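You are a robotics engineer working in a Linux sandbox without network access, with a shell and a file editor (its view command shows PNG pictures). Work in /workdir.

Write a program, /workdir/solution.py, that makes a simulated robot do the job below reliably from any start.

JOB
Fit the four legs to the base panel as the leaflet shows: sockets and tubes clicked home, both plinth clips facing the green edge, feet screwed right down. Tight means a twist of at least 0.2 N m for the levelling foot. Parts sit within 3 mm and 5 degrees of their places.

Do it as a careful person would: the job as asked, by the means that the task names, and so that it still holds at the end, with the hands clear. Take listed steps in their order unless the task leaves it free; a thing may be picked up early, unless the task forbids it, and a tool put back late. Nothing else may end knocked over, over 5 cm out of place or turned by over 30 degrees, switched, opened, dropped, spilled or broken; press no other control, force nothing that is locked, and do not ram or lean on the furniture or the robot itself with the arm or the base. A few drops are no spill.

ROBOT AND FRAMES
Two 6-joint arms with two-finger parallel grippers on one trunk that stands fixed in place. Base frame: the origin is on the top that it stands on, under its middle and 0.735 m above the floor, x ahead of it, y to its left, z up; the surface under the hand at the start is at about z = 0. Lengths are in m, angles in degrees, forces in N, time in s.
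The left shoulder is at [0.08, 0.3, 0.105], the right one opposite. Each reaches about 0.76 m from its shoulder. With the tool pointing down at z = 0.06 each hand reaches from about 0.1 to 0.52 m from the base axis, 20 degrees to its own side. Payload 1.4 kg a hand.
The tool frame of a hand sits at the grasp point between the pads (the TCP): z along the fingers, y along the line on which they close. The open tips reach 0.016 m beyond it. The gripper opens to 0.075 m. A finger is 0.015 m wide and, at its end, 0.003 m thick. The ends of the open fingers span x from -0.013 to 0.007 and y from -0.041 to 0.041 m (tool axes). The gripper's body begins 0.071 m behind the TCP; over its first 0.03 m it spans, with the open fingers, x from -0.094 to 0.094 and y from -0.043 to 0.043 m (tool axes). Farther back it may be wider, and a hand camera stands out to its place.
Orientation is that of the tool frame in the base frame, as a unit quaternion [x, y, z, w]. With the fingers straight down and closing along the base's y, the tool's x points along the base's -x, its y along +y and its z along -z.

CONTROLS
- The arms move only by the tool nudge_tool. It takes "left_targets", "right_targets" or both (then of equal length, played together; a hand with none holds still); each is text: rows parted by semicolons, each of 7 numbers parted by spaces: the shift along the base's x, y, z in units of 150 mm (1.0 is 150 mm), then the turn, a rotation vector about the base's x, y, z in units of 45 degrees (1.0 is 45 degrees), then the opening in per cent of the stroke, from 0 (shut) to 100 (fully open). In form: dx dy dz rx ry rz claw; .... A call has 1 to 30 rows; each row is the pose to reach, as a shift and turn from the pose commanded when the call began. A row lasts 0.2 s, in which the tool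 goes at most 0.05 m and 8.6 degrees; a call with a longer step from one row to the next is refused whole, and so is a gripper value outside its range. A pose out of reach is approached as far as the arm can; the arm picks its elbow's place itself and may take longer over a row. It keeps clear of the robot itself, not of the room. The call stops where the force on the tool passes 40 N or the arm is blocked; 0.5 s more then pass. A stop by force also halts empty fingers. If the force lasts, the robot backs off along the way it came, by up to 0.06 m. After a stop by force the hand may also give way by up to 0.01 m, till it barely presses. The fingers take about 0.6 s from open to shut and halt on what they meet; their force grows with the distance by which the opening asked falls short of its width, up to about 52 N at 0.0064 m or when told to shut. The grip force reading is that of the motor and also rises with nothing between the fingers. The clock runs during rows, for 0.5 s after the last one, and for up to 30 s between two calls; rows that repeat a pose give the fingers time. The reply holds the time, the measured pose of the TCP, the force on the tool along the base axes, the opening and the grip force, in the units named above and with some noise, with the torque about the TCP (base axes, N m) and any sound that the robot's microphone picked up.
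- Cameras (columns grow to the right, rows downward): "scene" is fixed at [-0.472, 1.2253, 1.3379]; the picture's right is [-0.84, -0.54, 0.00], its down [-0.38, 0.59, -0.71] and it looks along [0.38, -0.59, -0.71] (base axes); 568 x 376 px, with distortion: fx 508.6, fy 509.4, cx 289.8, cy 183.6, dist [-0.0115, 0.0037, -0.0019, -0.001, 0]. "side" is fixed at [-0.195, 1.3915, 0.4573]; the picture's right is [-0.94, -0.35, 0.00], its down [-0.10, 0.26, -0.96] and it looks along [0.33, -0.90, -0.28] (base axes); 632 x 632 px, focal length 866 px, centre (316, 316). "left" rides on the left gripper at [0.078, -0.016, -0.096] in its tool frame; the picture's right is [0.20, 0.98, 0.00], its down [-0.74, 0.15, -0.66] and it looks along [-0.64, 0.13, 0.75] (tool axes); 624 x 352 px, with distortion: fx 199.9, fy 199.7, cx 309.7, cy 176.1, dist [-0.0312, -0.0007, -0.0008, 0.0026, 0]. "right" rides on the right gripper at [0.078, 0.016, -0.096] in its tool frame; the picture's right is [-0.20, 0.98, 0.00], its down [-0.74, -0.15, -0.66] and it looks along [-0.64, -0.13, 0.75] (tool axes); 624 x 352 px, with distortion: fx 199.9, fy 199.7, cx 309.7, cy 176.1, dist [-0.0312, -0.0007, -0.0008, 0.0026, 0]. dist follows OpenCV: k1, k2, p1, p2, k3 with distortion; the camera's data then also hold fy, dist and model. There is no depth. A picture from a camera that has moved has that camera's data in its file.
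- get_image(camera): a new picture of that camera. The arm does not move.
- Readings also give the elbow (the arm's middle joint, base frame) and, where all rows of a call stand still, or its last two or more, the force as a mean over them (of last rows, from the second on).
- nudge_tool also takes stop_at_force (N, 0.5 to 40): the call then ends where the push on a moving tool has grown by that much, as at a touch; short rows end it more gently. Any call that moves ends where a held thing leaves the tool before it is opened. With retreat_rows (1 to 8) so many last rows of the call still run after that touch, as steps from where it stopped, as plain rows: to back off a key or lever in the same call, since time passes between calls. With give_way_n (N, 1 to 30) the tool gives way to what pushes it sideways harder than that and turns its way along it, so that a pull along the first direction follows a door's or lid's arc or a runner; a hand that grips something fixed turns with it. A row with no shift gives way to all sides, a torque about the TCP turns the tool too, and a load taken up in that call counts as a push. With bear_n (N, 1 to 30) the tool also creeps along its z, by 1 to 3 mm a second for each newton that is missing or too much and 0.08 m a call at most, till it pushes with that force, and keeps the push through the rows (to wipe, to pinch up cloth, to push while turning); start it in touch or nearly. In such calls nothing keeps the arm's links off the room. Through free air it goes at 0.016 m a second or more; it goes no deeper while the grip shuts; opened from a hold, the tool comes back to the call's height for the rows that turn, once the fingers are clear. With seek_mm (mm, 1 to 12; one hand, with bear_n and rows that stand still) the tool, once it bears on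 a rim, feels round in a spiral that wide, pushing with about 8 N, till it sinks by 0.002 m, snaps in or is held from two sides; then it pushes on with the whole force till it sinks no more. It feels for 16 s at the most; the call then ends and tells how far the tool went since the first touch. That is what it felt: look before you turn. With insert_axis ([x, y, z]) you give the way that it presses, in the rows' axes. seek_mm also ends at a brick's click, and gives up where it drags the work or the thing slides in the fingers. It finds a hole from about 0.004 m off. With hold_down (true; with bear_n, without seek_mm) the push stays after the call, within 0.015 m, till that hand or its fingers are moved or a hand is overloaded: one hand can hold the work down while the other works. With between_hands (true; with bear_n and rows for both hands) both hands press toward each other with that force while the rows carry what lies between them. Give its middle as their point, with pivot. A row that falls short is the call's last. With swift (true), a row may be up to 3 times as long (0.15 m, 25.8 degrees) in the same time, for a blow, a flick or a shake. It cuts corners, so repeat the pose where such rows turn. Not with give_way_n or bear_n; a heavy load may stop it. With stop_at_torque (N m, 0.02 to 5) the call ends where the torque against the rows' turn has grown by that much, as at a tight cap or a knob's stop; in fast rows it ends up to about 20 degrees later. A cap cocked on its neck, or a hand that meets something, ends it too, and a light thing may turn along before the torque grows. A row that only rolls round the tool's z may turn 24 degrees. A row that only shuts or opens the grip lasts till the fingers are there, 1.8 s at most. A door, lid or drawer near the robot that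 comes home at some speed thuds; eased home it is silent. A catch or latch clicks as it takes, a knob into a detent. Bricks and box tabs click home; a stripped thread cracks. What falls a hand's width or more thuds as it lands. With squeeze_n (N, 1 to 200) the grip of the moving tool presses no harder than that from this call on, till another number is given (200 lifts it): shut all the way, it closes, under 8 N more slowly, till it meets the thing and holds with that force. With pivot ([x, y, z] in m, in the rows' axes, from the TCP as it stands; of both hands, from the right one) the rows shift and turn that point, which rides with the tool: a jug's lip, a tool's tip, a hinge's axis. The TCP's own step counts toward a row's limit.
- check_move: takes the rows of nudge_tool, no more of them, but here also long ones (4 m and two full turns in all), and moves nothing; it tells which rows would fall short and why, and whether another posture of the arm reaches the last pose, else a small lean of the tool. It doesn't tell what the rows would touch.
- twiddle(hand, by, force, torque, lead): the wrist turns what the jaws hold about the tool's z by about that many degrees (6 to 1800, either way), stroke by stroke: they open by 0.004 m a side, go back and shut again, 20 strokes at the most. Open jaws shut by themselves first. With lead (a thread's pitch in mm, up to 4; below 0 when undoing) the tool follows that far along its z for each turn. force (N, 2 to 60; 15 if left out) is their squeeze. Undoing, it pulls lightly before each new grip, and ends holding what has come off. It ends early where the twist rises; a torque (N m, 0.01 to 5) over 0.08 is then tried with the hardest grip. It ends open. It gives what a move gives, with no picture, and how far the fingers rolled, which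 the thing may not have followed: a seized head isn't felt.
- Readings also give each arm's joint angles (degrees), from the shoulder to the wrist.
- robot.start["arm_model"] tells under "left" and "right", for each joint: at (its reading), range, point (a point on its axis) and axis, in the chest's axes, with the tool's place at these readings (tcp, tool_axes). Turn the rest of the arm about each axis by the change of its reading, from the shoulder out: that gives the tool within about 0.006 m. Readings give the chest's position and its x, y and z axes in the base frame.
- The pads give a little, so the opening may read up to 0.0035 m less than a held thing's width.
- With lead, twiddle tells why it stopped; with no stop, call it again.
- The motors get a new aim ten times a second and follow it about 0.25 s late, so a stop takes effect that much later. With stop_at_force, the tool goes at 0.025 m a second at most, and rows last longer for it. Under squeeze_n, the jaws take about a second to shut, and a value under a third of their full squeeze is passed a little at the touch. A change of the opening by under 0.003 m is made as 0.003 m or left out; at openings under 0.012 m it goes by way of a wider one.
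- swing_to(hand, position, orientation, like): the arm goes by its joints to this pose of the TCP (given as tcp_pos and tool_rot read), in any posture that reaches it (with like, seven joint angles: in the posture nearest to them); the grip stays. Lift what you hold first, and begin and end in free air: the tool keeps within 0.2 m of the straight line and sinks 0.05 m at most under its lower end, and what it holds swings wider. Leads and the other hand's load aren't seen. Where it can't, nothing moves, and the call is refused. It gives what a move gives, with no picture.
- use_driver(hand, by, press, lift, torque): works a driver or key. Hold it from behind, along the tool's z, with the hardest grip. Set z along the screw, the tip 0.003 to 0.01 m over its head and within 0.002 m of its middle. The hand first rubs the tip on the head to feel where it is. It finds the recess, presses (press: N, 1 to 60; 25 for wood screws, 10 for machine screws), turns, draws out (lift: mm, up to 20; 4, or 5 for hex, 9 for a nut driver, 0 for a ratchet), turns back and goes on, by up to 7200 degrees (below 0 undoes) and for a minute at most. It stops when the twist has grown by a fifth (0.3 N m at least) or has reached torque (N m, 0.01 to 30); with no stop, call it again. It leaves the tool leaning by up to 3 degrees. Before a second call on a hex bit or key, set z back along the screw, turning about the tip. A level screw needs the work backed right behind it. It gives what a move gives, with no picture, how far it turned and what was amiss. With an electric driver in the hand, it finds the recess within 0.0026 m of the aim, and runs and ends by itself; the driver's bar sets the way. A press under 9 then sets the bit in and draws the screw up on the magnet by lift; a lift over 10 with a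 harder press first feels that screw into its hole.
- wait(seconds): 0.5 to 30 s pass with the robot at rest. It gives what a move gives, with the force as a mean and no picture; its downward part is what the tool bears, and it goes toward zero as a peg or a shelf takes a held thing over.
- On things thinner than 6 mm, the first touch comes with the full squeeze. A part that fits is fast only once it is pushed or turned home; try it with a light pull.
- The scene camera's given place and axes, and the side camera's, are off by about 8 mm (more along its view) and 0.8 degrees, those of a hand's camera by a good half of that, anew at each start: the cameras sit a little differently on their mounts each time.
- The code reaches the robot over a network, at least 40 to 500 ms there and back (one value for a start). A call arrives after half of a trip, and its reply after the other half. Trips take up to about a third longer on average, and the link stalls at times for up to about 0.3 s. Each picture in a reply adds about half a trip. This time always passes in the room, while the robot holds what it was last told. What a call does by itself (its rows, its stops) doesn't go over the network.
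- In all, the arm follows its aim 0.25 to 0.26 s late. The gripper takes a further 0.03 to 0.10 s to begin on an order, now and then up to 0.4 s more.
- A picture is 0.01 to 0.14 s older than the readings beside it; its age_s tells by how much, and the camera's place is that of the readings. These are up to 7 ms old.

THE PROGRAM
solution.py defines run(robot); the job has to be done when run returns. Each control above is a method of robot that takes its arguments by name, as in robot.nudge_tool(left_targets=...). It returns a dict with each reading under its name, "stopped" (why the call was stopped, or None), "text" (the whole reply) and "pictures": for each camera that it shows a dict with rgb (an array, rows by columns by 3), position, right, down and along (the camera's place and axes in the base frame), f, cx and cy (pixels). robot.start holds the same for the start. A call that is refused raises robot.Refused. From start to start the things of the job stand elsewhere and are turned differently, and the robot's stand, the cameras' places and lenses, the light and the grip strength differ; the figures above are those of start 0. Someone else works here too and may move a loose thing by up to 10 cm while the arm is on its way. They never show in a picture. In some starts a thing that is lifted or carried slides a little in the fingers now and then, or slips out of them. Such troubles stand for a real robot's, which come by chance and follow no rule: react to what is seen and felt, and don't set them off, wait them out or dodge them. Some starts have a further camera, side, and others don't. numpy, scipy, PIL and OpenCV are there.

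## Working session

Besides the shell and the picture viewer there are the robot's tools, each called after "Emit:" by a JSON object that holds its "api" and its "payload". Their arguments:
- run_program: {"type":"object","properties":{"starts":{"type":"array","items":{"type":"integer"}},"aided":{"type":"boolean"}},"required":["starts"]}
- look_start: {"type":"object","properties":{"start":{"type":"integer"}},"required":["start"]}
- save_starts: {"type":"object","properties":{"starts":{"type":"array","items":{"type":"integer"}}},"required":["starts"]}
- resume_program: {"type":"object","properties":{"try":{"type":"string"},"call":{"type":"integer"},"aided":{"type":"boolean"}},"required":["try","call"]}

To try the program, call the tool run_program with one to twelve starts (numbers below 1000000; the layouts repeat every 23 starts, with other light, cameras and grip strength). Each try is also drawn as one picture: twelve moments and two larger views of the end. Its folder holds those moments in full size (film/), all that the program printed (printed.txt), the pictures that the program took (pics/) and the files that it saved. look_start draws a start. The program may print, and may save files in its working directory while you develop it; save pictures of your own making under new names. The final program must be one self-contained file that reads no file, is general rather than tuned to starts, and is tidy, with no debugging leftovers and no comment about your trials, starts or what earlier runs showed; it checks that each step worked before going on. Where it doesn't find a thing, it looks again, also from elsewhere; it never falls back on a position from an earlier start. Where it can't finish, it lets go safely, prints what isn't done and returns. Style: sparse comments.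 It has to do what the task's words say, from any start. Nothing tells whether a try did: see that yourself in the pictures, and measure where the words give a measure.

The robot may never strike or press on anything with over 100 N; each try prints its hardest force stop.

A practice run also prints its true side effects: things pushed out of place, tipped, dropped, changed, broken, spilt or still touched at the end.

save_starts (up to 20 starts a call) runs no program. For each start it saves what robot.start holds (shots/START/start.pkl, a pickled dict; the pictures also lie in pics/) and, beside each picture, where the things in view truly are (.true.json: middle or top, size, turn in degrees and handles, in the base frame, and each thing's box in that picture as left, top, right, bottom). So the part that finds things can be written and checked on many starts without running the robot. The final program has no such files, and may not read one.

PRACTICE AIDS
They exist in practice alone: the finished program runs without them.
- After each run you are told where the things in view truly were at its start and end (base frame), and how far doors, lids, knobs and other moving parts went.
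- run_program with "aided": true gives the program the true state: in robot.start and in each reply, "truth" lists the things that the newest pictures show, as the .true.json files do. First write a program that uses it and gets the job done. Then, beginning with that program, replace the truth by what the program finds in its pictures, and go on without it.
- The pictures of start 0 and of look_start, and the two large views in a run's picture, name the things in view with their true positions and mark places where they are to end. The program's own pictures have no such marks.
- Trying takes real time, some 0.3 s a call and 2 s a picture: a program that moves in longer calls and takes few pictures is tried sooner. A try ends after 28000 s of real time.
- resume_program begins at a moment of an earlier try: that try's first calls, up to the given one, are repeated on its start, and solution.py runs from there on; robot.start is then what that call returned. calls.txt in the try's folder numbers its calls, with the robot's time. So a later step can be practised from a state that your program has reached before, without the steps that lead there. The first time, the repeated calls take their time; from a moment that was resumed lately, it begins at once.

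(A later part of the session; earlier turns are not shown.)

```bash
cd /workdir/dev; cat arm.py room.py shapes.py
```

```text
# Moving an arm

STIFFNESS = np.array([80, 80, 80, 10, 10, 10.0])
STROKE, MOST_OVERREACH = 0.075, 0.121
SUBSETS = [[j for j in range(6) if n >> j & 1] for n in range(1, 64)]
MAST = Shape([(0.03, -0.1, 0.7), (0.052, -0.1, 0.075)])
SHOULDER = Shape([(0.04, -0.11, 0.0)], [([-0.041, -0.105, -0.11], [0.041, 0.105, -0.045])])


def link_balls(at):
    """Balls along the upper arm, the forearm and the wrist."""
    s, e, w, c = (at[..., i:i + 1, :] for i in range(1, 5))
    t = np.linspace(0.25, 1, 4)[:, None]
    return np.concatenate([s + t * (e - s), e + t * (w - e), c], -2)


def elbow_room(hand, Q):
    """How far each row of joints is from where the robot would stop the arm to spare its own body."""
    T, at, _ = chain(hand, Q)
    balls = np.vstack([hand_balls(hand, STROKE)[:-7:3], hand_balls(hand, STROKE)[-7:-2]])
    P, radius = apply(T, balls[:, :3]), balls[:, 3]
    s, upper = at[:, 1:2], at[:, 2:3] - at[:, 1:2]
    t = np.clip(((P - s) * upper).sum(2) / UPPER ** 2, 0, 1)
    least = (np.linalg.norm(P - s - t[..., None] * upper, axis=2) - 0.048 + 0.03 * t - radius).min(1)
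    P, radius = np.concatenate([P, link_balls(at)[:, 4:]], 1), np.r_[radius, [0.04] * 5]
    for shape, origin in ((MAST, 0), *((SHOULDER, arm_base(side)) for side in SIGN)):
        least = np.minimum(least, (shape.distance(P - origin) - radius).min(1))
    return least


class Halted(Exception):
    """A step did not work out."""


class Arm(Linkage):
    def __init__(self, robot, hand, belief):
        super().__init__(hand, belief)
        self.robot, self.opening, self.squeeze, self.heard = robot, STROKE, None, ''
        self.held, self.grasp, self.held_width, self.tries, self.shot = None, None, 0.0, 0, None
        self.q = read_joints(hand, robot.start[hand + '_joint angles'])
        self.aim, self.in_step, self.low, self.other = self.q, False, False, None
        self.take(robot.start)

    def take(self, reply):
        q = read_joints(self.hand, reply[self.hand + '_joint angles'])
        T = fk(self.hand, q)
        J = point_jacobian(self.hand, q, T[:3, 3])[:3]
        q = q + J.T @ np.linalg.solve(J @ J.T + 0.25 ** 2 * np.eye(3), reply[self.hand + '_tcp_pos'] - T[:3, 3])
        step = q - self.q
        self.drift = np.abs(step).max()
        self.moved(q, np.where(np.abs(step) > 2 * DEG, np.tanh((self.aim - q) / (0.1 * DEG)),
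                               np.clip(self.lean + (np.abs(step) > 0.1 * DEG) * step / (0.15 * DEG), -1, 1)))
        self.force = np.array(reply.get(self.hand + '_mean force', reply[self.hand + '_force']), float)
        self.torque = np.array(reply[self.hand + '_torque'], float)
        self.width = reply[self.hand + '_finger_gap']
        self.heard += reply['text']
        self.reply = reply

    def order(self, control, **arguments):
        try:
            return getattr(self.robot, control)(**arguments)
        except self.robot.Refused as why:
            raise Halted('the %s arm was refused: %s' % (self.hand, why))

    def lost_hold(self):
        """Whether the held part is gone; near other things the fingers may have closed on one of those instead."""
        return self.held and self.width < max(0.4 * self.held_width, self.low * (self.grasp.width - 0.007))

    def wait(self, seconds=0.5):
        self.take(self.robot.wait(seconds=seconds))

    def swing(self, q):
        """Go by an absolute order, which also tells exactly what the arm is aiming at."""
        T = fk(self.hand, q)
        reply = self.order('swing_to', hand=self.hand, position=T[:3, 3].tolist(), orientation=Rot.from_matrix(T[:3, :3]).as_quat().tolist())
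        self.aim, self.in_step = q, True
        self.take(reply)
        if reply['stopped']:
            self.lose_step()

    def lose_step(self):
        """A stop makes both arms aim at where they stand."""
        for arm in (self, self.other):
            arm.aim, arm.in_step = arm.q, False

    def resync(self):
        if not self.in_step and not self.low:
            self.swing(np.clip(self.q, LOW + DEG, HIGH - DEG))

    def play(self, aims, openings=None, **options):
        """One row for each of these joint aims."""
        openings = [self.opening] * len(aims) if openings is None else openings
        if self.squeeze:
            options['squeeze_n'], self.squeeze = self.squeeze, None
        for i in range(0, len(aims), 30):
            before = self.aim
            T0, T = fk(self.hand, before), fk(self.hand, np.array(aims[i:i + 30]))
            rows = np.c_[(T[:, :3, 3] - T0[:3, 3]) / 0.15, Rot.from_matrix(T[:, :3, :3] @ T0[:3, :3].T).as_rotvec(degrees=True) / 45,
                         np.clip(np.array(openings[i:i + 30]) / STROKE * 100, 0, 100)]
            reply = self.order('nudge_tool', **{self.hand + '_targets': '; '.join(' '.join('%.5f' % v for v in r) for r in rows)}, **options)
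            self.aim, self.opening = aims[i + len(T) - 1], openings[i + len(T) - 1]
            self.take(reply)
            short = re.search(r'out of reach.*?row (\d+)', reply['text'])
            if reply['stopped']:
                self.lose_step()
                raise Halted('the %s arm %s' % (self.hand, reply['stopped']))
            if short:
                self.aim, self.in_step = [before, *aims[i:]][int(short[1]) - 1], False
                raise Halted('the %s arm fell short' % self.hand)
            if self.lost_hold():
                raise Halted('the %s slipped out' % self.held.kind)

    def rows(self, aims, speed=1.0):
        """Rows along straight joint paths through the aims."""
        rows, q = [], self.aim
        if not np.isfinite(aims).all():
            raise Halted('the %s arm cannot reach there' % self.hand)
        for goal in aims:
            T = fk(self.hand, np.linspace(q, goal, 41))
            turn = Rot.from_matrix(T[1:, :3, :3] @ np.swapaxes(T[:-1, :3, :3], 1, 2)).magnitude()
            most = max(np.linalg.norm(np.diff(T[:, :3, 3], axis=0), axis=1).max() / 0.048, turn.max() / (8.4 * DEG))
            rows += list(np.linspace(q, goal, 1 + max(1, int(np.ceil(40 * most / speed))))[1:])
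            q = goal
        return rows

    def friction(self, q):
        """How far each joint comes to rest behind its aim."""
        weight = np.abs(weight_torque(*chain(self.hand, q)))
        return (np.array([0.27, 0.25, 0.3, 0.6, 0.6, 0.6]) + np.array([0, 0.11, 0.12, 0.45, 0, 0]) * weight) * DEG

    def slack(self, share):
        """The present aim, eased so that no joint is about to slip."""
        band = share * self.friction(self.q)
        return self.q + np.clip(self.aim - self.q, -band, band)

    def ease(self):
        """Stop pressing on anything."""
        aim = self.slack(1.0)
        if np.abs(aim - self.aim).max() > 0.5 * DEG:
            self.play(self.rows([aim], 0.6) + [aim])

    def lead(self, path):
        """Aims that make the joints pass along the path in spite of friction."""
        steps = np.diff([self.q, *path], axis=0)
        return [np.clip(q + self.friction(q) * np.tanh(d / (0.4 * DEG)), LOW - DEG, HIGH + DEG) for q, d in zip(path, steps)]

    def follow(self, path, speed=1.0, **options):
        rows = self.rows(self.lead(path), speed)
        self.play(rows + rows[-1:], **options)

    def grip(self, opening, squeeze=None):
        self.squeeze = squeeze
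        self.play([self.aim] * 2, [opening] * 2)

    def line(self, start, end, step=0.015):
        """Joint path along the straight line between two true tool poses."""
        d = twist(inv(start) @ end)
        n = int(np.ceil(max(np.linalg.norm(d[:3]) / step, np.linalg.norm(d[3:]) / (8 * DEG), 1)))
        return self.readings_for(np.array([start @ nudge(d * k / n) for k in range(1, n + 1)]))

    def jacobian_at(self, point):
        return point_jacobian(self.hand, self.angles(), apply(inv(self.stand()), point))

    def slide(self, goal, speed=0.4):
        self.follow(self.line(self.pose, goal), speed)

    def align(self, frame, goal, tolerance, hover=None, tries=12):
        """Bring a frame of the hand to the goal, moving the few joints that do it best; gives the number of moves.

        With hover it stays that much higher, at the place from which the shoulder alone lowers it onto the goal."""
        W = adjoint(pose(goal[:3, :3].T)) / tolerance[:, None]
        for moves in range(tries):
            T = self.pose @ frame
            e, J = np.r_[goal[:3, 3] - T[:3, 3], twist(goal @ inv(T))[3:]], self.jacobian_at(T[:3, 3])
            if hover:
                slide = J[:, 1] / J[2, 1] - np.eye(6)[2]
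                e, J = e - slide * e[2] + hover * np.eye(6)[2], J - np.outer(slide, J[2])
            e, J = W @ e, W @ J
            note('  align', e, (self.aim - self.q) / DEG)
            if (np.abs(e) < [1, 1, 1, 1.5, 1.5, 1.2]).all():
                return moves
            options = []
            for joints in SUBSETS:
                A = J[:, joints]
                d = np.linalg.solve(A.T @ A + np.eye(len(joints)) / (4 * DEG) ** 2, A.T @ e)
                options.append((((e - A @ d) ** 2).sum() + ((A * 0.17 * DEG) ** 2).sum() + ((d / (4 * DEG)) ** 2).sum(), joints, d))
            _, joints, d = min(options, key=lambda o: o[0])
            lag, band = self.aim - self.q, self.friction(self.q)
            aim = self.slack(0.4)
            aim[joints] = self.q[joints] + d + np.sign(d) * np.clip(np.sign(d) * lag[joints], band[joints], 2.2 * band[joints])
            if margin(aim) < -DEG:
                break
            self.play(self.rows([aim]) + [aim])
        return tries

    def sink(self, point, depth):
        """Lower the point with the shoulder alone."""
        aim = self.slack(0.25)
        self.play([aim])
        aim = aim.copy()
        aim[1] = self.q[1] - depth / self.jacobian_at(point)[2, 1] + self.friction(self.q)[1]
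        self.play(self.rows([aim], 0.1) + [aim] * 2)

    def pushing(self, q, point, force):
        """The aim at which the joints, standing at q, press with this force at the point."""
        _, at, axes = chain(self.hand, q + self.sag(q))
        return q + np.cross(axes, apply(inv(self.stand()), point)[..., None, :] - at) @ force / STIFFNESS

    def can_press(self, Q, point, force):
        return self.allowed(self.pushing(Q, point, -force * EZ), Q, MOST_OVERREACH - 0.008)

    def bear(self, q, point, force, speed=0.2):
        """Press down toward the joints q, but no harder than the robot allows; gives the force that was asked."""
        aims = np.linspace(self.q, self.pushing(q, point, -force * EZ), 41)
        k = np.flatnonzero(self.allowed(aims, self.q)).max(initial=0)
        self.play(self.rows([aims[k]], speed) + [aims[k]] * 2)
        return force * k / 40

    def allowed(self, aims, q, most=MOST_OVERREACH):
        """Which aims the robot accepts while the joints are held at q."""
        near = np.linalg.norm(fk(self.hand, aims)[:, :3, 3] - fk(self.hand, q)[..., :3, 3], axis=1) < most
        return near & (elbow_room(self.hand, aims) > 0.002) & (margin(aims) > -1.5 * DEG)

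    def look(self):
        for _ in range(3):
            self.wait()
            if self.drift < 0.17 * DEG:
                break
        shot = Shot(self.robot.get_image(camera=self.hand)['pictures'][self.hand])
        shot.arm, shot.joints = self, (self.q, self.lean)
        unsure = np.sqrt(np.diag(self.belief.P)[self.slot][self.MOUNT][:3].max())
        for P in (finger_points(self.width, -1), finger_points(self.width, 1), rail_points(self.width) - [0, 0, 0.008]):
            shot.hide(apply(inv(self.mount), P), int(2 + 2500 * unsure))
        self.shot = shot
        return shot


# Keeping clear

LEAFLET = Shape(boxes=[([0, -0.205, -0.02], [0.025, 0.215, 0.305]), ([0, -0.14, -0.02], [0.1, 0.15, 0.26]), ([0, -1.0, -0.02], [0.1, -0.54, 0.33])])
LEAFLET_ON_PANEL = pose(ry(20 * DEG), [0.162, 0, -PANEL_TOP])
SURROUNDINGS = Shape(boxes=[([0.37, -2, -0.1], [1, 2, 0.22]), ([-0.2, -1.2, -0.1], [0.16, -0.64, 0.05]), ([-0.3, 0.8, -0.1], [0.4, 1.3, 0.3])])
PARKED = np.array([95, -15, 100, 80, 0, 0]) * DEG


def mirrored(arm, q):
    return q * np.array([-1, 1, 1, 1, -1, -1]) ** (arm.hand == 'right')


def parked(arm):
    return np.abs(arm.q - mirrored(arm, PARKED)).max() < 10 * DEG


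def part_balls(kind):
    shape = SHAPES[kind]
    P = [r * ring(10) + z * EZ for r, z0, z1 in shape.cylinders for z in np.linspace(z0, z1, 2 + int((z1 - z0) / 0.025))]
    P += [np.array(np.meshgrid(*box.T)).reshape(3, -1).T for box in shape.boxes]
    return np.c_[np.vstack(P), np.zeros(len(np.vstack(P)))]


class Room:
    def __init__(self, arms):
        self.arms, self.panel, self.parts, self.floor = arms, None, [], 0.11
        arms[0].other, arms[1].other = arms[::-1]
        self.litter = np.ones(GRID.shape[:2], np.float32)

    def on_panel(self, grid):
        return np.moveaxis((grid - self.panel.T[:2, 3]) @ self.panel.T[:2, :2], -1, 0)

    def table(self, inset=0.0):
        """The cells round the panel where loose parts may lie."""
        u, v = self.on_panel(GRID)
        inside = (u < 0.35 - inset) & (np.abs(v) < 0.6 - 2 * inset) & (GRID[..., 0] > 0.02 + 2 * inset)
        return inside & ~((u > 0.14 - inset) & (np.abs(v) < 0.2 + inset)) & (np.maximum(np.abs(u), np.abs(v)) > 0.145 + inset)

    def clearance(self, arm, Q, opening, load=None, skip=(), resting=False):
        """Least distance of the hand and forearm from anything for each row of joints; load is (kind, pose in the hand).

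        A resting hand may come close to the table, and the other arm is taken as parked."""
        T, at = arm.frames(np.asarray(Q))
        balls = hand_balls(arm.hand, opening)
        if load:
            carried = part_balls(load[0])
            balls = np.vstack([balls, np.c_[apply(load[1], carried[:, :3]), carried[:, 3]]])
        P = np.concatenate([link_balls(at)[:, 4:], apply(T, balls[:, :3])], 1)
        radius = np.r_[[0.04] * 5, balls[:, 3]]
        scale = np.where(radius == 0, 4.0 if resting else 1.0, 1.0)
        D = np.minimum(scale * (P[..., 2] - self.floor), np.hypot(self.litter[cell_of(P[..., :2])], scale * np.maximum(P[..., 2] - PANEL_TOP, 0)))
        things = [(MAST, np.eye(4)), (SHOULDER, shift(arm_base(arm.hand)))] if load else []
        if self.panel:
            things += [(SURROUNDINGS, self.panel.T), (LEAFLET, self.panel.T @ LEAFLET_ON_PANEL)]
        for shape, U in things:
            D = np.minimum(D, shape.distance(apply(inv(U), P)))
        for part in self.parts:
            if part not in skip and part is not arm.held:
                U = part.pose
                near = ((P - U[:3, 3]) ** 2).sum(2) < 0.13 ** 2
                D[near] = np.minimum(D[near], part.shape.distance(apply(inv(U), P[near])))
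        least = (D - radius).min(1)
        U, joints = arm.other.frames(mirrored(arm.other, PARKED) if resting else arm.other.q)
        centres = np.vstack([link_balls(joints), apply(U, np.array([[-0.04, 0, -0.11], [-0.03, 0, -0.04], [0.05, 0, -0.1], [0, 0, 0]]))])
        few = np.r_[np.arange(5), np.arange(5, P.shape[1], 5), np.flatnonzero(radius > 0.02)]
        least = np.minimum(least, (np.linalg.norm(P[:, few, None] - centres, axis=3).min(2) - radius[few]).min(1) - 0.085)
        return np.minimum(least, elbow_room(arm.hand, np.asarray(Q)) - 0.004)

    def route(self, arm, goal, rng, start=None, opening=None, room=0.02):
        """Joint waypoints to the goal that keep clear of everything, or None."""
        start = arm.q if start is None else start
        load = arm.held and (arm.held.kind, arm.held.T)
        opening = max(arm.width, arm.opening) if opening is None else opening
        ends = self.clearance(arm, [start, goal], opening, load)

        def free(a, b):
            n = 2 + int(np.abs((b - a) * [0.5, 0.5, 0.45, 0.25, 0.2, 0.12]).sum() / 0.025)
            Q = np.linspace(a, b, n + 1)
            tcp = fk(arm.hand, Q)[:, :3, 3]
            need = np.min([c - 0.003 + 12 * room * np.linalg.norm(tcp - fk(arm.hand, q)[:3, 3], axis=1) for c, q in zip(ends, (start, goal))], 0)
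            return all((self.clearance(arm, Q[k], opening, load) > np.minimum(need[k], room)).all() for k in (slice(2, None, 4), slice(None)) if len(Q[k]))

        def lifted(q, by):
            return np.clip(q - by * np.array([0, 1, 0.3, -0.3, 0, 0]), LOW + 3 * DEG, HIGH - 3 * DEG)

        if free(start, goal):
            return [goal]
        for by in np.array([8, 16, 25, 36, 50]) * DEG:
            for path in ([lifted((start + goal) / 2, by)], [lifted(start, by)], [lifted(goal, by)], [lifted(start, by), lifted(goal, by)]):
                if all(free(a, b) for a, b in zip([start, *path], [*path, goal])):
                    return [*path, goal]
        trees = [[[start]], [[goal]]]
        for i in range(300):
            via = np.clip(lifted(start + rng.uniform(-0.1, 1.1) * (goal - start), rng.uniform(0, 45) * DEG) + rng.normal(0, 18 * DEG, 6),
                          LOW + 4 * DEG, HIGH - 4 * DEG)
            if self.clearance(arm, [via], opening, load)[0] < room:
                continue
            linked = []
            for tree in trees:
                near = [p for p in [tree[0], min(tree, key=lambda p: np.abs(p[-1] - via).sum())] if free(p[-1], via)]
                if near:
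                    tree.append(near[0] + [via])
                    linked.append(tree[-1])
            if len(linked) == 2:
                return linked[0][1:] + linked[1][-2::-1]
        return None


class Panel(Shape):
    """Origin in the middle of the top face; the green edge is at -x."""
    holes = np.array([[x, y, 0] for x in (-0.09, 0.09) for y in (-0.085, 0.085)])
    bias = 0.0

    def __init__(self):
        green, back, side = -0.126, 0.14, 0.132
        super().__init__(boxes=[([-back, -side, -0.018], [back, side, 0])])
        c = ring(20)
        parts = [stroke([green, -side, 0], [green, side, 0], 70, EX), stroke([back, -side, 0], [back, side, 0], 60, -EX)]
        parts += [stroke([green, s * side, 0], [back, s * side, 0], 60, -s * EY) for s in (-1, 1)]
        parts += [(h + 0.0077 * c, np.cross(EZ, c), c) for h in self.holes]
        self.lines = [np.vstack(v).astype(float) for v in zip(*parts)]

    def edges(self, eye, step):
        return self.lines


class Clip(Shape):
    """Origin in the middle of the ring; the plate faces +x. It is grey, and its top face is the brightest."""
    bias, contrast, bore, dark = 0.0, 0.05, 0.0178, False

    def __init__(self, rim=0.0213, neck=0.007, inner=0.031, outer=0.035, wing=0.0235, top=0.009):
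        super().__init__([(rim, -top, top)], [([rim - 0.002, -neck, -top], [inner, neck, top]), ([inner, -wing, -top], [outer, wing, top])])
        c = ring(30)
        k = c[(c[:, 0] < 0) | (np.abs(c[:, 1]) * rim > neck + 0.002)]
        parts = [(self.bore * c, np.cross(EZ, c), c), (rim * k, np.cross(EZ, k), -k), stroke([outer, -wing, 0], [outer, wing, 0], 14, -EX)]
        for s in (-1, 1):
            parts += [stroke([inner, s * (neck + 0.001), 0], [inner, s * wing, 0], 5, EX), stroke([rim, s * neck, 0], [inner, s * neck, 0], 4, -s * EY)]
        self.lines = [np.vstack(v).astype(float) for v in zip(*parts)]

    def edges(self, eye, step):
        (rim, _, top), (low, high) = self.cylinders[0], self.boxes[1]
        P, T, N = self.lines
        facing = (((eye - P) * N).sum(1) < 0)[:, None]
        parts = [(P + top * EZ, T, N * facing), ((P - top * EZ)[facing[:, 0]], T[facing[:, 0]], 0 * N[facing[:, 0]])]
        corners = [np.array([x, y, 0]) for x in (low[0], high[0]) for y in (low[1], high[1])]
        corners += [rim * rz(np.arctan2(eye[1], eye[0]) + s * np.arccos(min(rim / np.hypot(*eye[:2]), 1)))[:, 0] for s in (-1, 1)]
        parts += [stroke(c - 0.8 * top * EZ, c + 0.8 * top * EZ, 5, 0 * EZ) for c in corners if np.hypot(*eye[:2]) > 0.4 * eye[2]]
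        P, T, N = (np.vstack(v) for v in zip(*parts))
        free = self.depth(eye, P - eye, -0.0001) > 1
        return P[free], T[free], N[free]


SHAPES = {'panel': Panel(), 'clip': Clip(),
          'socket': Shape([(0.007, -0.022, -0.010), (0.029, -0.010, -0.0055), (0.0215, -0.0055, 0.022)]),
          'tube': Shape([(0.017, -0.0535, 0.02), (0.0151, 0.02, 0.0535)]),
          'foot': Shape([(0.0205, -0.021, 0.009), (0.0287, 0.009, 0.021)])}
```

```bash
cd /workdir/dev; cat world.py find.py
```

```text
# What is known of the arms and the parts

class Belief:
    """One covariance over the errors of both arms' geometry and of the places of all things."""
    size = 80 + 6 * 40

    def __init__(self):
        self.P = np.zeros((self.size, self.size))
        self.members = []

    def join(self, member, sigma):
        taken = np.zeros(self.size + 1, bool)
        for m in self.members:
            taken[m.slot] = True
        start = next(i for i in range(self.size) if not taken[i:i + len(sigma)].any())
        member.slot, member.belief = slice(start, start + len(sigma)), self
        self.members.append(member)
        self.reset(member.slot, sigma)

    def reset(self, slot, sigma):
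        self.P[slot], self.P[:, slot] = 0, 0
        self.P[slot, slot] = np.diag(np.square(sigma))

    def learn(self, A, H, g):
        """Take in a measurement of A @ error, with information matrix H and gradient g."""
        PA = self.P @ A.T
        M = np.linalg.inv(np.eye(len(H)) + H @ A @ PA)
        self.P -= PA @ M @ H @ PA.T
        self.P = (self.P + self.P.T) / 2
        step = PA @ M @ g
        for m in self.members:
            m.correct(step[m.slot])


def spread(xy, z, tilt, yaw):
    return np.array([xy, xy, z, tilt * DEG, tilt * DEG, yaw * DEG])


class Thing:
    """A part, placed in the frame of its parent: the room (None), another thing or a hand."""

    def __init__(self, kind, T, parent=None):
        self.kind, self.shape, self.T, self.parent, self.below = kind, SHAPES[kind], T, parent, []

    @property
    def pose(self):
        return self.T if self.parent is None else self.parent.pose @ self.T

    def correct(self, d):
        if d.any():
            self.T = pose(nudge(d)[:3, :3] @ self.T[:3, :3], self.T[:3, 3] + d[:3])

    def jacobian(self):
        J = np.zeros((6, Belief.size)) if self.parent is None else self.parent.jacobian()
        J[:, self.slot] = adjoint((np.eye(4) if self.parent is None else self.parent.pose) @ shift(self.T[:3, 3]))
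        return J

    def unrest(self):
        """How far a part that lies loose may be from its guessed pose."""
        return spread(0.003, 0.0004, 1.5 if 0.1 < abs(self.T[2, 2]) < 0.98 else 0.3, 5)

    def loosen(self, sigma):
        self.belief.P[self.slot, self.slot] += np.diag(np.square(sigma))

    def attach(self, parent):
        """From now on the thing moves with this parent."""
        before, T = self.jacobian(), self.pose
        self.parent, self.T = parent, T if parent is None else inv(parent.pose) @ T
        after = self.jacobian()
        own = after[:, self.slot].copy()
        after[:, self.slot] = 0
        A, P = np.linalg.solve(own, before - after), self.belief.P
        rows = A @ P
        P[self.slot], P[:, self.slot] = rows, rows.T
        P[self.slot, self.slot] = rows @ A.T

    def bind(self, rows, misses, sigmas):
        """Take it as measured that rows @ (shift and turn in the parent's frame) = misses."""
        A = np.zeros((len(rows), Belief.size))
        A[:, self.slot] = rows
        H = np.diag(np.array(sigmas) ** -2.0)
        self.belief.learn(A, H, H @ misses)


class Linkage:
    """Where a hand and its camera truly are, given the joint readings."""
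    OFFSET, LASH, FLEX, JITTER, BASE, MOUNT = (slice(a, b) for a, b in ((0, 6), (6, 12), (12, 18), (18, 24), (24, 30), (30, 36)))
    JITTER_SIGMA = np.array([0.06, 0.05, 0.05, 0.1, 0.08, 0.08]) * DEG

    def __init__(self, hand, belief):
        self.hand = hand
        self.x = np.r_[np.zeros(6), np.array([-0.14, -0.04, -0.02, -0.02, -0.08, -0.05, 0, 0.04, 0.05, 0.45, 0.45, 0]) * DEG,
                       np.zeros(18)]
        self.doubt = np.r_[np.array([0.8, 0.8, 0.8, 2.2, 1.6, 3, *[0.05] * 6, 0, 0.03, 0.03, 0.25, 0.25, 0]) * DEG,
                           self.JITTER_SIGMA, spread(0.006, 0.003, 0.8, 0), spread(0.003, 0.003, 0.3, 0.3)]
        belief.join(self, self.doubt)
        self.q, self.lean, self.load = np.zeros(6), np.zeros(6), np.zeros(6)

    def correct(self, d):
        self.x += d

    def moved(self, q, lean):
        self.q, self.lean = q, lean
        self.x[self.JITTER] = 0
        self.belief.reset(slice(self.slot.start + self.JITTER.start, self.slot.start + self.JITTER.stop), self.JITTER_SIGMA)

    def stand(self):
        b = shift(arm_base(self.hand))
        return b @ nudge(self.x[self.BASE]) @ inv(b)

    def sag(self, q):
        return self.x[self.OFFSET] + self.x[self.FLEX] * weight_torque(*chain(self.hand, q))

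    def angles(self):
        return self.q + self.sag(self.q) + self.x[self.LASH] * self.lean + self.x[self.JITTER] + self.x[self.FLEX] * self.load

    @property
    def pose(self):
        return self.stand() @ fk(self.hand, self.angles())

    @property
    def mount(self):
        return camera_mount(self.hand) @ nudge(self.x[self.MOUNT])

    @property
    def camera(self):
        return self.pose @ self.mount

    def readings_for(self, T):
        """The joint readings at which the tool truly is at T."""
        q = ik(self.hand, inv(self.stand()) @ T)
        return q - self.sag(q - self.x[self.OFFSET])

    def frames(self, q):
        """The true tool pose and joint places for the readings q."""
        T, at, _ = chain(self.hand, q + self.sag(q))
        return self.stand() @ T, apply(self.stand(), at)

    def jacobian(self, camera=False):
        T, at, axes = chain(self.hand, self.angles())
        turn = adjoint(self.stand()) @ np.r_[np.cross(at, axes).T, axes.T]
        J = np.zeros((6, Belief.size))
        J[:, self.slot] = np.c_[turn, turn * self.lean, turn * (weight_torque(T, at, axes) + self.load), turn,
                                adjoint(shift(arm_base(self.hand))), adjoint(self.camera) * camera]
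        return J


def covariance_root(S):
    w, V = np.linalg.eigh(S)
    return V * np.sqrt(np.maximum(w, 0))


class Fit:
    """The best match of a thing's outline in one picture, within what is known of its place."""

    def __init__(self, shot, link, thing, others, rng):
        self.quality, self.count, self.sound = 0.0, 0, False
        C = inv(link.camera)
        X = C @ thing.pose
        rest = [(o.shape, C @ o.pose) for o in others]
        e = outline(shot, thing.shape, X, rest)
        if len(e.Q) < 12:
            return
        self.A = adjoint(C) @ (thing.jacobian() - link.jacobian(camera=True))
        S = self.A @ link.belief.P @ self.A.T
        L = covariance_root(S)
        z = np.zeros(6)
        if ((e.J @ L) ** 2).sum(1).mean() > 1.3 ** 2:
            z = L @ search([e.group(L, 70, thing.shape.contrast)], rng)[0]
        for reach, scale in ((3.0, 1.5), (2.5, 1.0), (2.0, 0.7), (2.0, 0.6)):
            e = outline(shot, thing.shape, nudge(z) @ X, rest)
            if len(e.Q) < 12:
                return
            off, rise = e.find(reach)
            off += thing.shape.bias
            w = np.minimum(rise / 0.12, 1) ** 2 / (1 + (off / scale) ** 2) ** 2
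            w /= 0.3 ** 2 * (1 + w.sum() / 30)
            J = np.c_[e.J, np.ones(len(w))]
            H, g = J.T @ (J * w[:, None]), J.T @ (w * off)
            H[6, 6] += 1 / 0.15 ** 2
            self.H = H[:6, :6] - np.outer(H[:6, 6], H[:6, 6]) / H[6, 6]
            self.g = g[:6] - H[:6, 6] * g[6] / H[6, 6] + self.H @ z
            pull = np.linalg.solve(np.eye(6) + self.H @ S, self.g)
            last, z = z, S @ pull
        good = (rise > 0.04) & (np.abs(off - e.J @ (z - last)) < 0.8)
        self.edges, self.good, self.count, self.quality, self.surprise = e, good, len(good), good.mean(), np.sqrt(max(pull @ z, 0))
        self.sound = self.count > (30 if thing.kind == 'panel' else 15) and self.quality > 0.6 and self.surprise < 5


CELL = 0.0025
GRID = np.stack(np.meshgrid(np.arange(-0.05, 0.8, CELL), np.arange(-0.65, 0.8, CELL), indexing='ij'), -1)
PANEL_TOP = 0.018


def lying(tilt, height, ways=1):
    """Poses on a level top, with the axis tilted by so many degrees in so many directions."""
    return list(pose(rz(np.arange(ways) * 2 * np.pi / ways) @ ry(tilt * DEG), height * EZ))


UPRIGHT = {'foot': lying(0, 0.021), 'socket': lying(0, 0.022) + lying(0, 0.028) + lying(27.5, 0.022, 8), 'tube': lying(0, 0.0535)}
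OVERTURNED = {'foot': lying(180, 0.021) + lying(74.7, 0.0253, 12), 'socket': lying(180, 0.022) + lying(105.3, 0.0265, 12), 'tube': lying(180, 0.0535)}


def cell_of(xy):
    return tuple(np.moveaxis(np.clip(((xy - GRID[0, 0]) / CELL + 0.5).astype(int), 0, np.array(GRID.shape[:2]) - 1), -1, 0))


def top_view(shot, camera, image, z, grid=GRID):
    """The image laid on the level plane at height z, and where it is valid."""
    Q = apply(inv(camera), np.dstack([grid, np.full(grid.shape[:2], z)]))
    valid = shot.sees(Q.reshape(-1, 3)).reshape(Q.shape[:2])
    return cv2.remap(image, shot.project(Q).astype(np.float32), None, cv2.INTER_LINEAR), valid


def panel_guess(shot, camera):
    """A score and a rough pose for the best white square with a green edge."""
    rgb, valid = top_view(shot, camera, shot.rgb, PANEL_TOP, GRID[::2, ::2])
    if valid.sum() < 2000:
        return 0.0, None
    tone = np.log(rgb + 8.0)
    tone -= np.median(tone[valid], 0)
    white = cv2.erode(np.clip(tone.min(2) / 0.2, -1, 1).astype(np.float32), np.ones((2, 2))) * valid
    green = np.clip((tone[..., 1] - tone[..., 0] - 0.1) / 0.15, 0, 1).astype(np.float32) * valid
    green = cv2.dilate(green, np.ones((5, 5)))
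    cells = np.stack(np.meshgrid(*[np.arange(-48, 49) * 2 * CELL] * 2, indexing='ij'), -1)
    best = 0.0, None
    for yaw in np.arange(0, 360, 6) * DEG:
        u, v = np.moveaxis(cells @ rz(yaw)[:2, :2], 2, 0)
        size = np.maximum(np.abs(u), np.abs(v))
        inside, around, edge = size < 0.12, (size > 0.14) & (size < 0.17), (np.abs(u + 0.133) < 0.004) & (np.abs(v) < 0.13)
        score = (cv2.filter2D(white, -1, inside / inside.sum() - 0.6 * around / around.sum(), borderType=cv2.BORDER_CONSTANT) +
                 cv2.filter2D(green, -1, edge / edge.sum() - 2.0 * inside / inside.sum(), borderType=cv2.BORDER_CONSTANT))
        at = np.unravel_index(score.argmax(), score.shape)
        if score[at] > best[0]:
            best = score[at], pose(rz(yaw), [*GRID[::2, ::2][at], PANEL_TOP])
    return best


def mosaic(views):
    """Brightness seen from above, 1 on the bare table, and how well each cell was seen."""
    total, weights = 0, 1e-6
    for shot, C in views:
        value, valid = top_view(shot, C, shot.rgb.max(2).astype(np.float32), 0.019)
        d2 = ((GRID - C[:2, 3]) ** 2).sum(2) + C[2, 3] ** 2
        w = valid * (C[2, 3] ** 2 / d2) ** 3 / d2
        if w.max() > 0.3:
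            total, weights = total + w * value / np.median(value[w > 0.1 * w.max()]), weights + w
    return np.where(weights > 0.1, total / weights, 1).astype(np.float32), weights


def litter(views, known):
    """Distance from each cell to the nearest coloured thing, such as a wooden block."""
    total, weights = 0, 1e-6
    for shot, C in views:
        rgb, valid = top_view(shot, C, shot.rgb, 0.018)
        d2 = ((GRID - C[:2, 3]) ** 2).sum(2) + C[2, 3] ** 2
        w = valid * (C[2, 3] ** 2 / d2) ** 3 / d2
        if w.max() > 0.3:
            tone = np.log(rgb + np.float32(25))
            tone -= np.median(tone[w > 0.1 * w.max()], 0)
            total, weights = total + w * (np.ptp(tone, axis=2) > 0.2) * (tone.max(2) > -0.45), weights + w
    coloured = cv2.morphologyEx((total / weights > 0.5).astype(np.uint8), cv2.MORPH_OPEN, np.ones((3, 3)))
    return cv2.distanceTransform((1 - coloured) * ~known, cv2.DIST_L2, 5) * CELL


def peaks(score, least, apart):
    n = int(2 * apart / CELL) | 1
    found = []
    for at in sorted(np.argwhere((score >= cv2.dilate(score, np.ones((5, 5)))) & (score > least)), key=lambda at: -score[tuple(at)]):
        if all(np.abs(at - other).max() > n // 2 for other in found):
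            found.append(at)
    return [tuple(at) for at in found]


def sightings(views, allowed, fallen):
    """Rough guesses from the view from above: lists of (kind, pose) that may explain one spot. The fallen kinds may lie any way up."""
    bright, _ = mosaic(views)
    dark = np.clip((0.72 - bright) / 0.2, 0, 1)
    cells = np.stack(np.meshgrid(*[np.arange(-28, 29) * CELL] * 2, indexing='ij'), -1)
    r = np.linalg.norm(cells, axis=2)

    def contrast(image, inside, around, weight):
        return cv2.filter2D(image, -1, inside / inside.sum() - weight * around / around.sum()) * allowed

    for at in peaks(contrast(dark, r < 0.022, (r > 0.036) & (r < 0.046), 0.7), 0.4, 0.015)[:30]:
        yield [(kind, shift([*GRID[at], 0]) @ T) for kind in UPRIGHT for T in UPRIGHT[kind] + OVERTURNED[kind] * (kind in fallen)]
    yaws, scores = np.arange(0, 180, 7.5) * DEG, []
    for yaw in yaws:
        u, v = np.abs(np.moveaxis(cells @ rz(yaw)[:2, :2], 2, 0))
        scores.append(contrast(dark, (u < 0.05) & (v < 0.013), (u < 0.066) & (v < 0.03) & ((u > 0.058) | (v > 0.022)), 0.7))
    for at in peaks(np.max(scores, 0), 0.55, 0.015)[:20]:
        yaw = yaws[np.argmax([s[at] for s in scores])]
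        yield [('tube', pose(rz(yaw + flip) @ ry(np.pi / 2), [*GRID[at], 0.017])) for flip in (0, np.pi)]
    yaws, scores = np.arange(0, 360, 15) * DEG, []
    pale = np.clip(bright, 0.5, 1.3)
    for yaw in yaws:
        u, v = np.moveaxis(cells @ rz(yaw)[:2, :2], 2, 0)
        v = np.abs(v)
        face = (np.abs(r - 0.0192) < 0.002) | ((u > 0.019) & (u < 0.035) & (v < 0.007)) | ((np.abs(u - 0.0335) < 0.002) & (v < 0.023))
        shade = (r < 0.017) + 0.8 * ((u > 0.012) & (u < 0.032) & (v < 0.021) & (r > 0.021)) + 0.3 * (np.abs(r - 0.0235) < 0.003)
        scores.append(likeness(pale, cv2.GaussianBlur(-np.minimum(shade, 1) * ~face, (0, 0), 0.6), (r < 0.027) | ((u > 0) & (u < 0.04) & (v < 0.026))))
    for at in peaks(np.max(scores, 0) * allowed, 0.6, 0.015)[:6]:
        yield [('clip', pose(rz(yaws[np.argmax([s[at] for s in scores])] + a), [*GRID[at], 0.009])) for a in np.arange(0, 360, 45) * DEG]


def likeness(image, pattern, window):
    """Normalised correlation with the pattern inside the window."""
    w = window / window.sum()
    pattern = (pattern - (pattern * w).sum()) * window
    variance = cv2.filter2D(image * image, -1, w) - cv2.filter2D(image, -1, w) ** 2
    return cv2.filter2D(image, -1, pattern * w) / np.sqrt((np.maximum(variance, 0) + 0.03 ** 2) * (pattern ** 2 * w).sum())


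def judge(views, kind, T, others, sigma, rng):
    """Slide and turn a guess on the table to where it best fits all views; gives its score and pose."""
    groups = []
    for shot, C in views:
        back = inv(C)
        e = outline(shot, SHAPES[kind], back @ T, [(o.shape, back @ o.pose) for o in others])
        if len(e.Q) >= 12:
            groups.append(e.group(adjoint(back @ shift(T[:3, 3])) * sigma, 36, SHAPES[kind].contrast))
    if not groups:
        return 0.0, T
    x, score = search([(*group, flow[..., sigma > 0]) for *group, flow in groups], rng, 150)
    d = np.zeros(6)
    d[sigma > 0] = x * sigma[sigma > 0]
    return score - 0.08 * (kind == 'clip'), pose(nudge(d)[:3, :3] @ T[:3, :3], T[:3, 3] + d[:3])


def evidence(shot, back, shape, T, others):
    """How much a picture speaks for the shape being at T: edges that show count for it, missing ones against it."""
    edges = outline(shot, shape, back @ T, [(o.shape, back @ o.pose) for o in others])
    if not len(edges.Q):
        return 0.0
    off, rise = edges.find(2.0)
    return (np.minimum(rise / 0.06, 1) * np.exp(-0.5 * off ** 2) - 0.45).sum()


def best_views(views, p, most=5):
    rated = []
    for shot, C in views:
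        d = C[:3, 3] - p
        seen = shot.sees(apply(inv(C), p + 0.02 * ring(8))).mean()
        rated.append(seen ** 2 * d[2] / np.linalg.norm(d) ** 2.5)
    return [views[i] for i in np.argsort(rated)[::-1][:most] if rated[i] > 0.25 * max(rated) > 0]


def detect(views, allowed, ground, others, fallen, rng):
    """(score, kind, pose) of the parts seen, best first, no two in one place."""
    rated = []
    for guesses in sightings(views, allowed, fallen):
        guesses = [(kind, shift(ground[cell_of(T[:2, 3])] * EZ) @ T) for kind, T in guesses]
        near = best_views(views, guesses[0][1][:3, 3])
        tried = sorted([(*judge(near[:3], kind, T, others, spread(0.006, 0, 0, 10), rng), kind) for kind, T in guesses], key=lambda t: -t[0])
        rated += [(*judge(near, kind, T, others, spread(0.002, 0, 0, 6), rng), kind) for score, T, kind in tried[:4] if score > 0.15]
    found = []
    for score, T, kind in sorted(rated, key=lambda t: -t[0]):
        if score > 0.56 and all(clearance(kind, T, k, U) > -0.008 for _, k, U in found):
            found.append((score, kind, T))
    return found


def beads(kind, T):
    """Centres and the radius of spheres that roughly fill a part."""
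    if kind == 'tube':
        return apply(T, np.linspace(-0.04, 0.04, 7)[:, None] * EZ), 0.017
    return T[None, :3, 3], 0.025


def clearance(kind, T, other, U):
    (a, ra), (b, rb) = beads(kind, T), beads(other, U)
    return np.linalg.norm((a[:, None] - b)[..., :2], axis=2).min() - ra - rb
```

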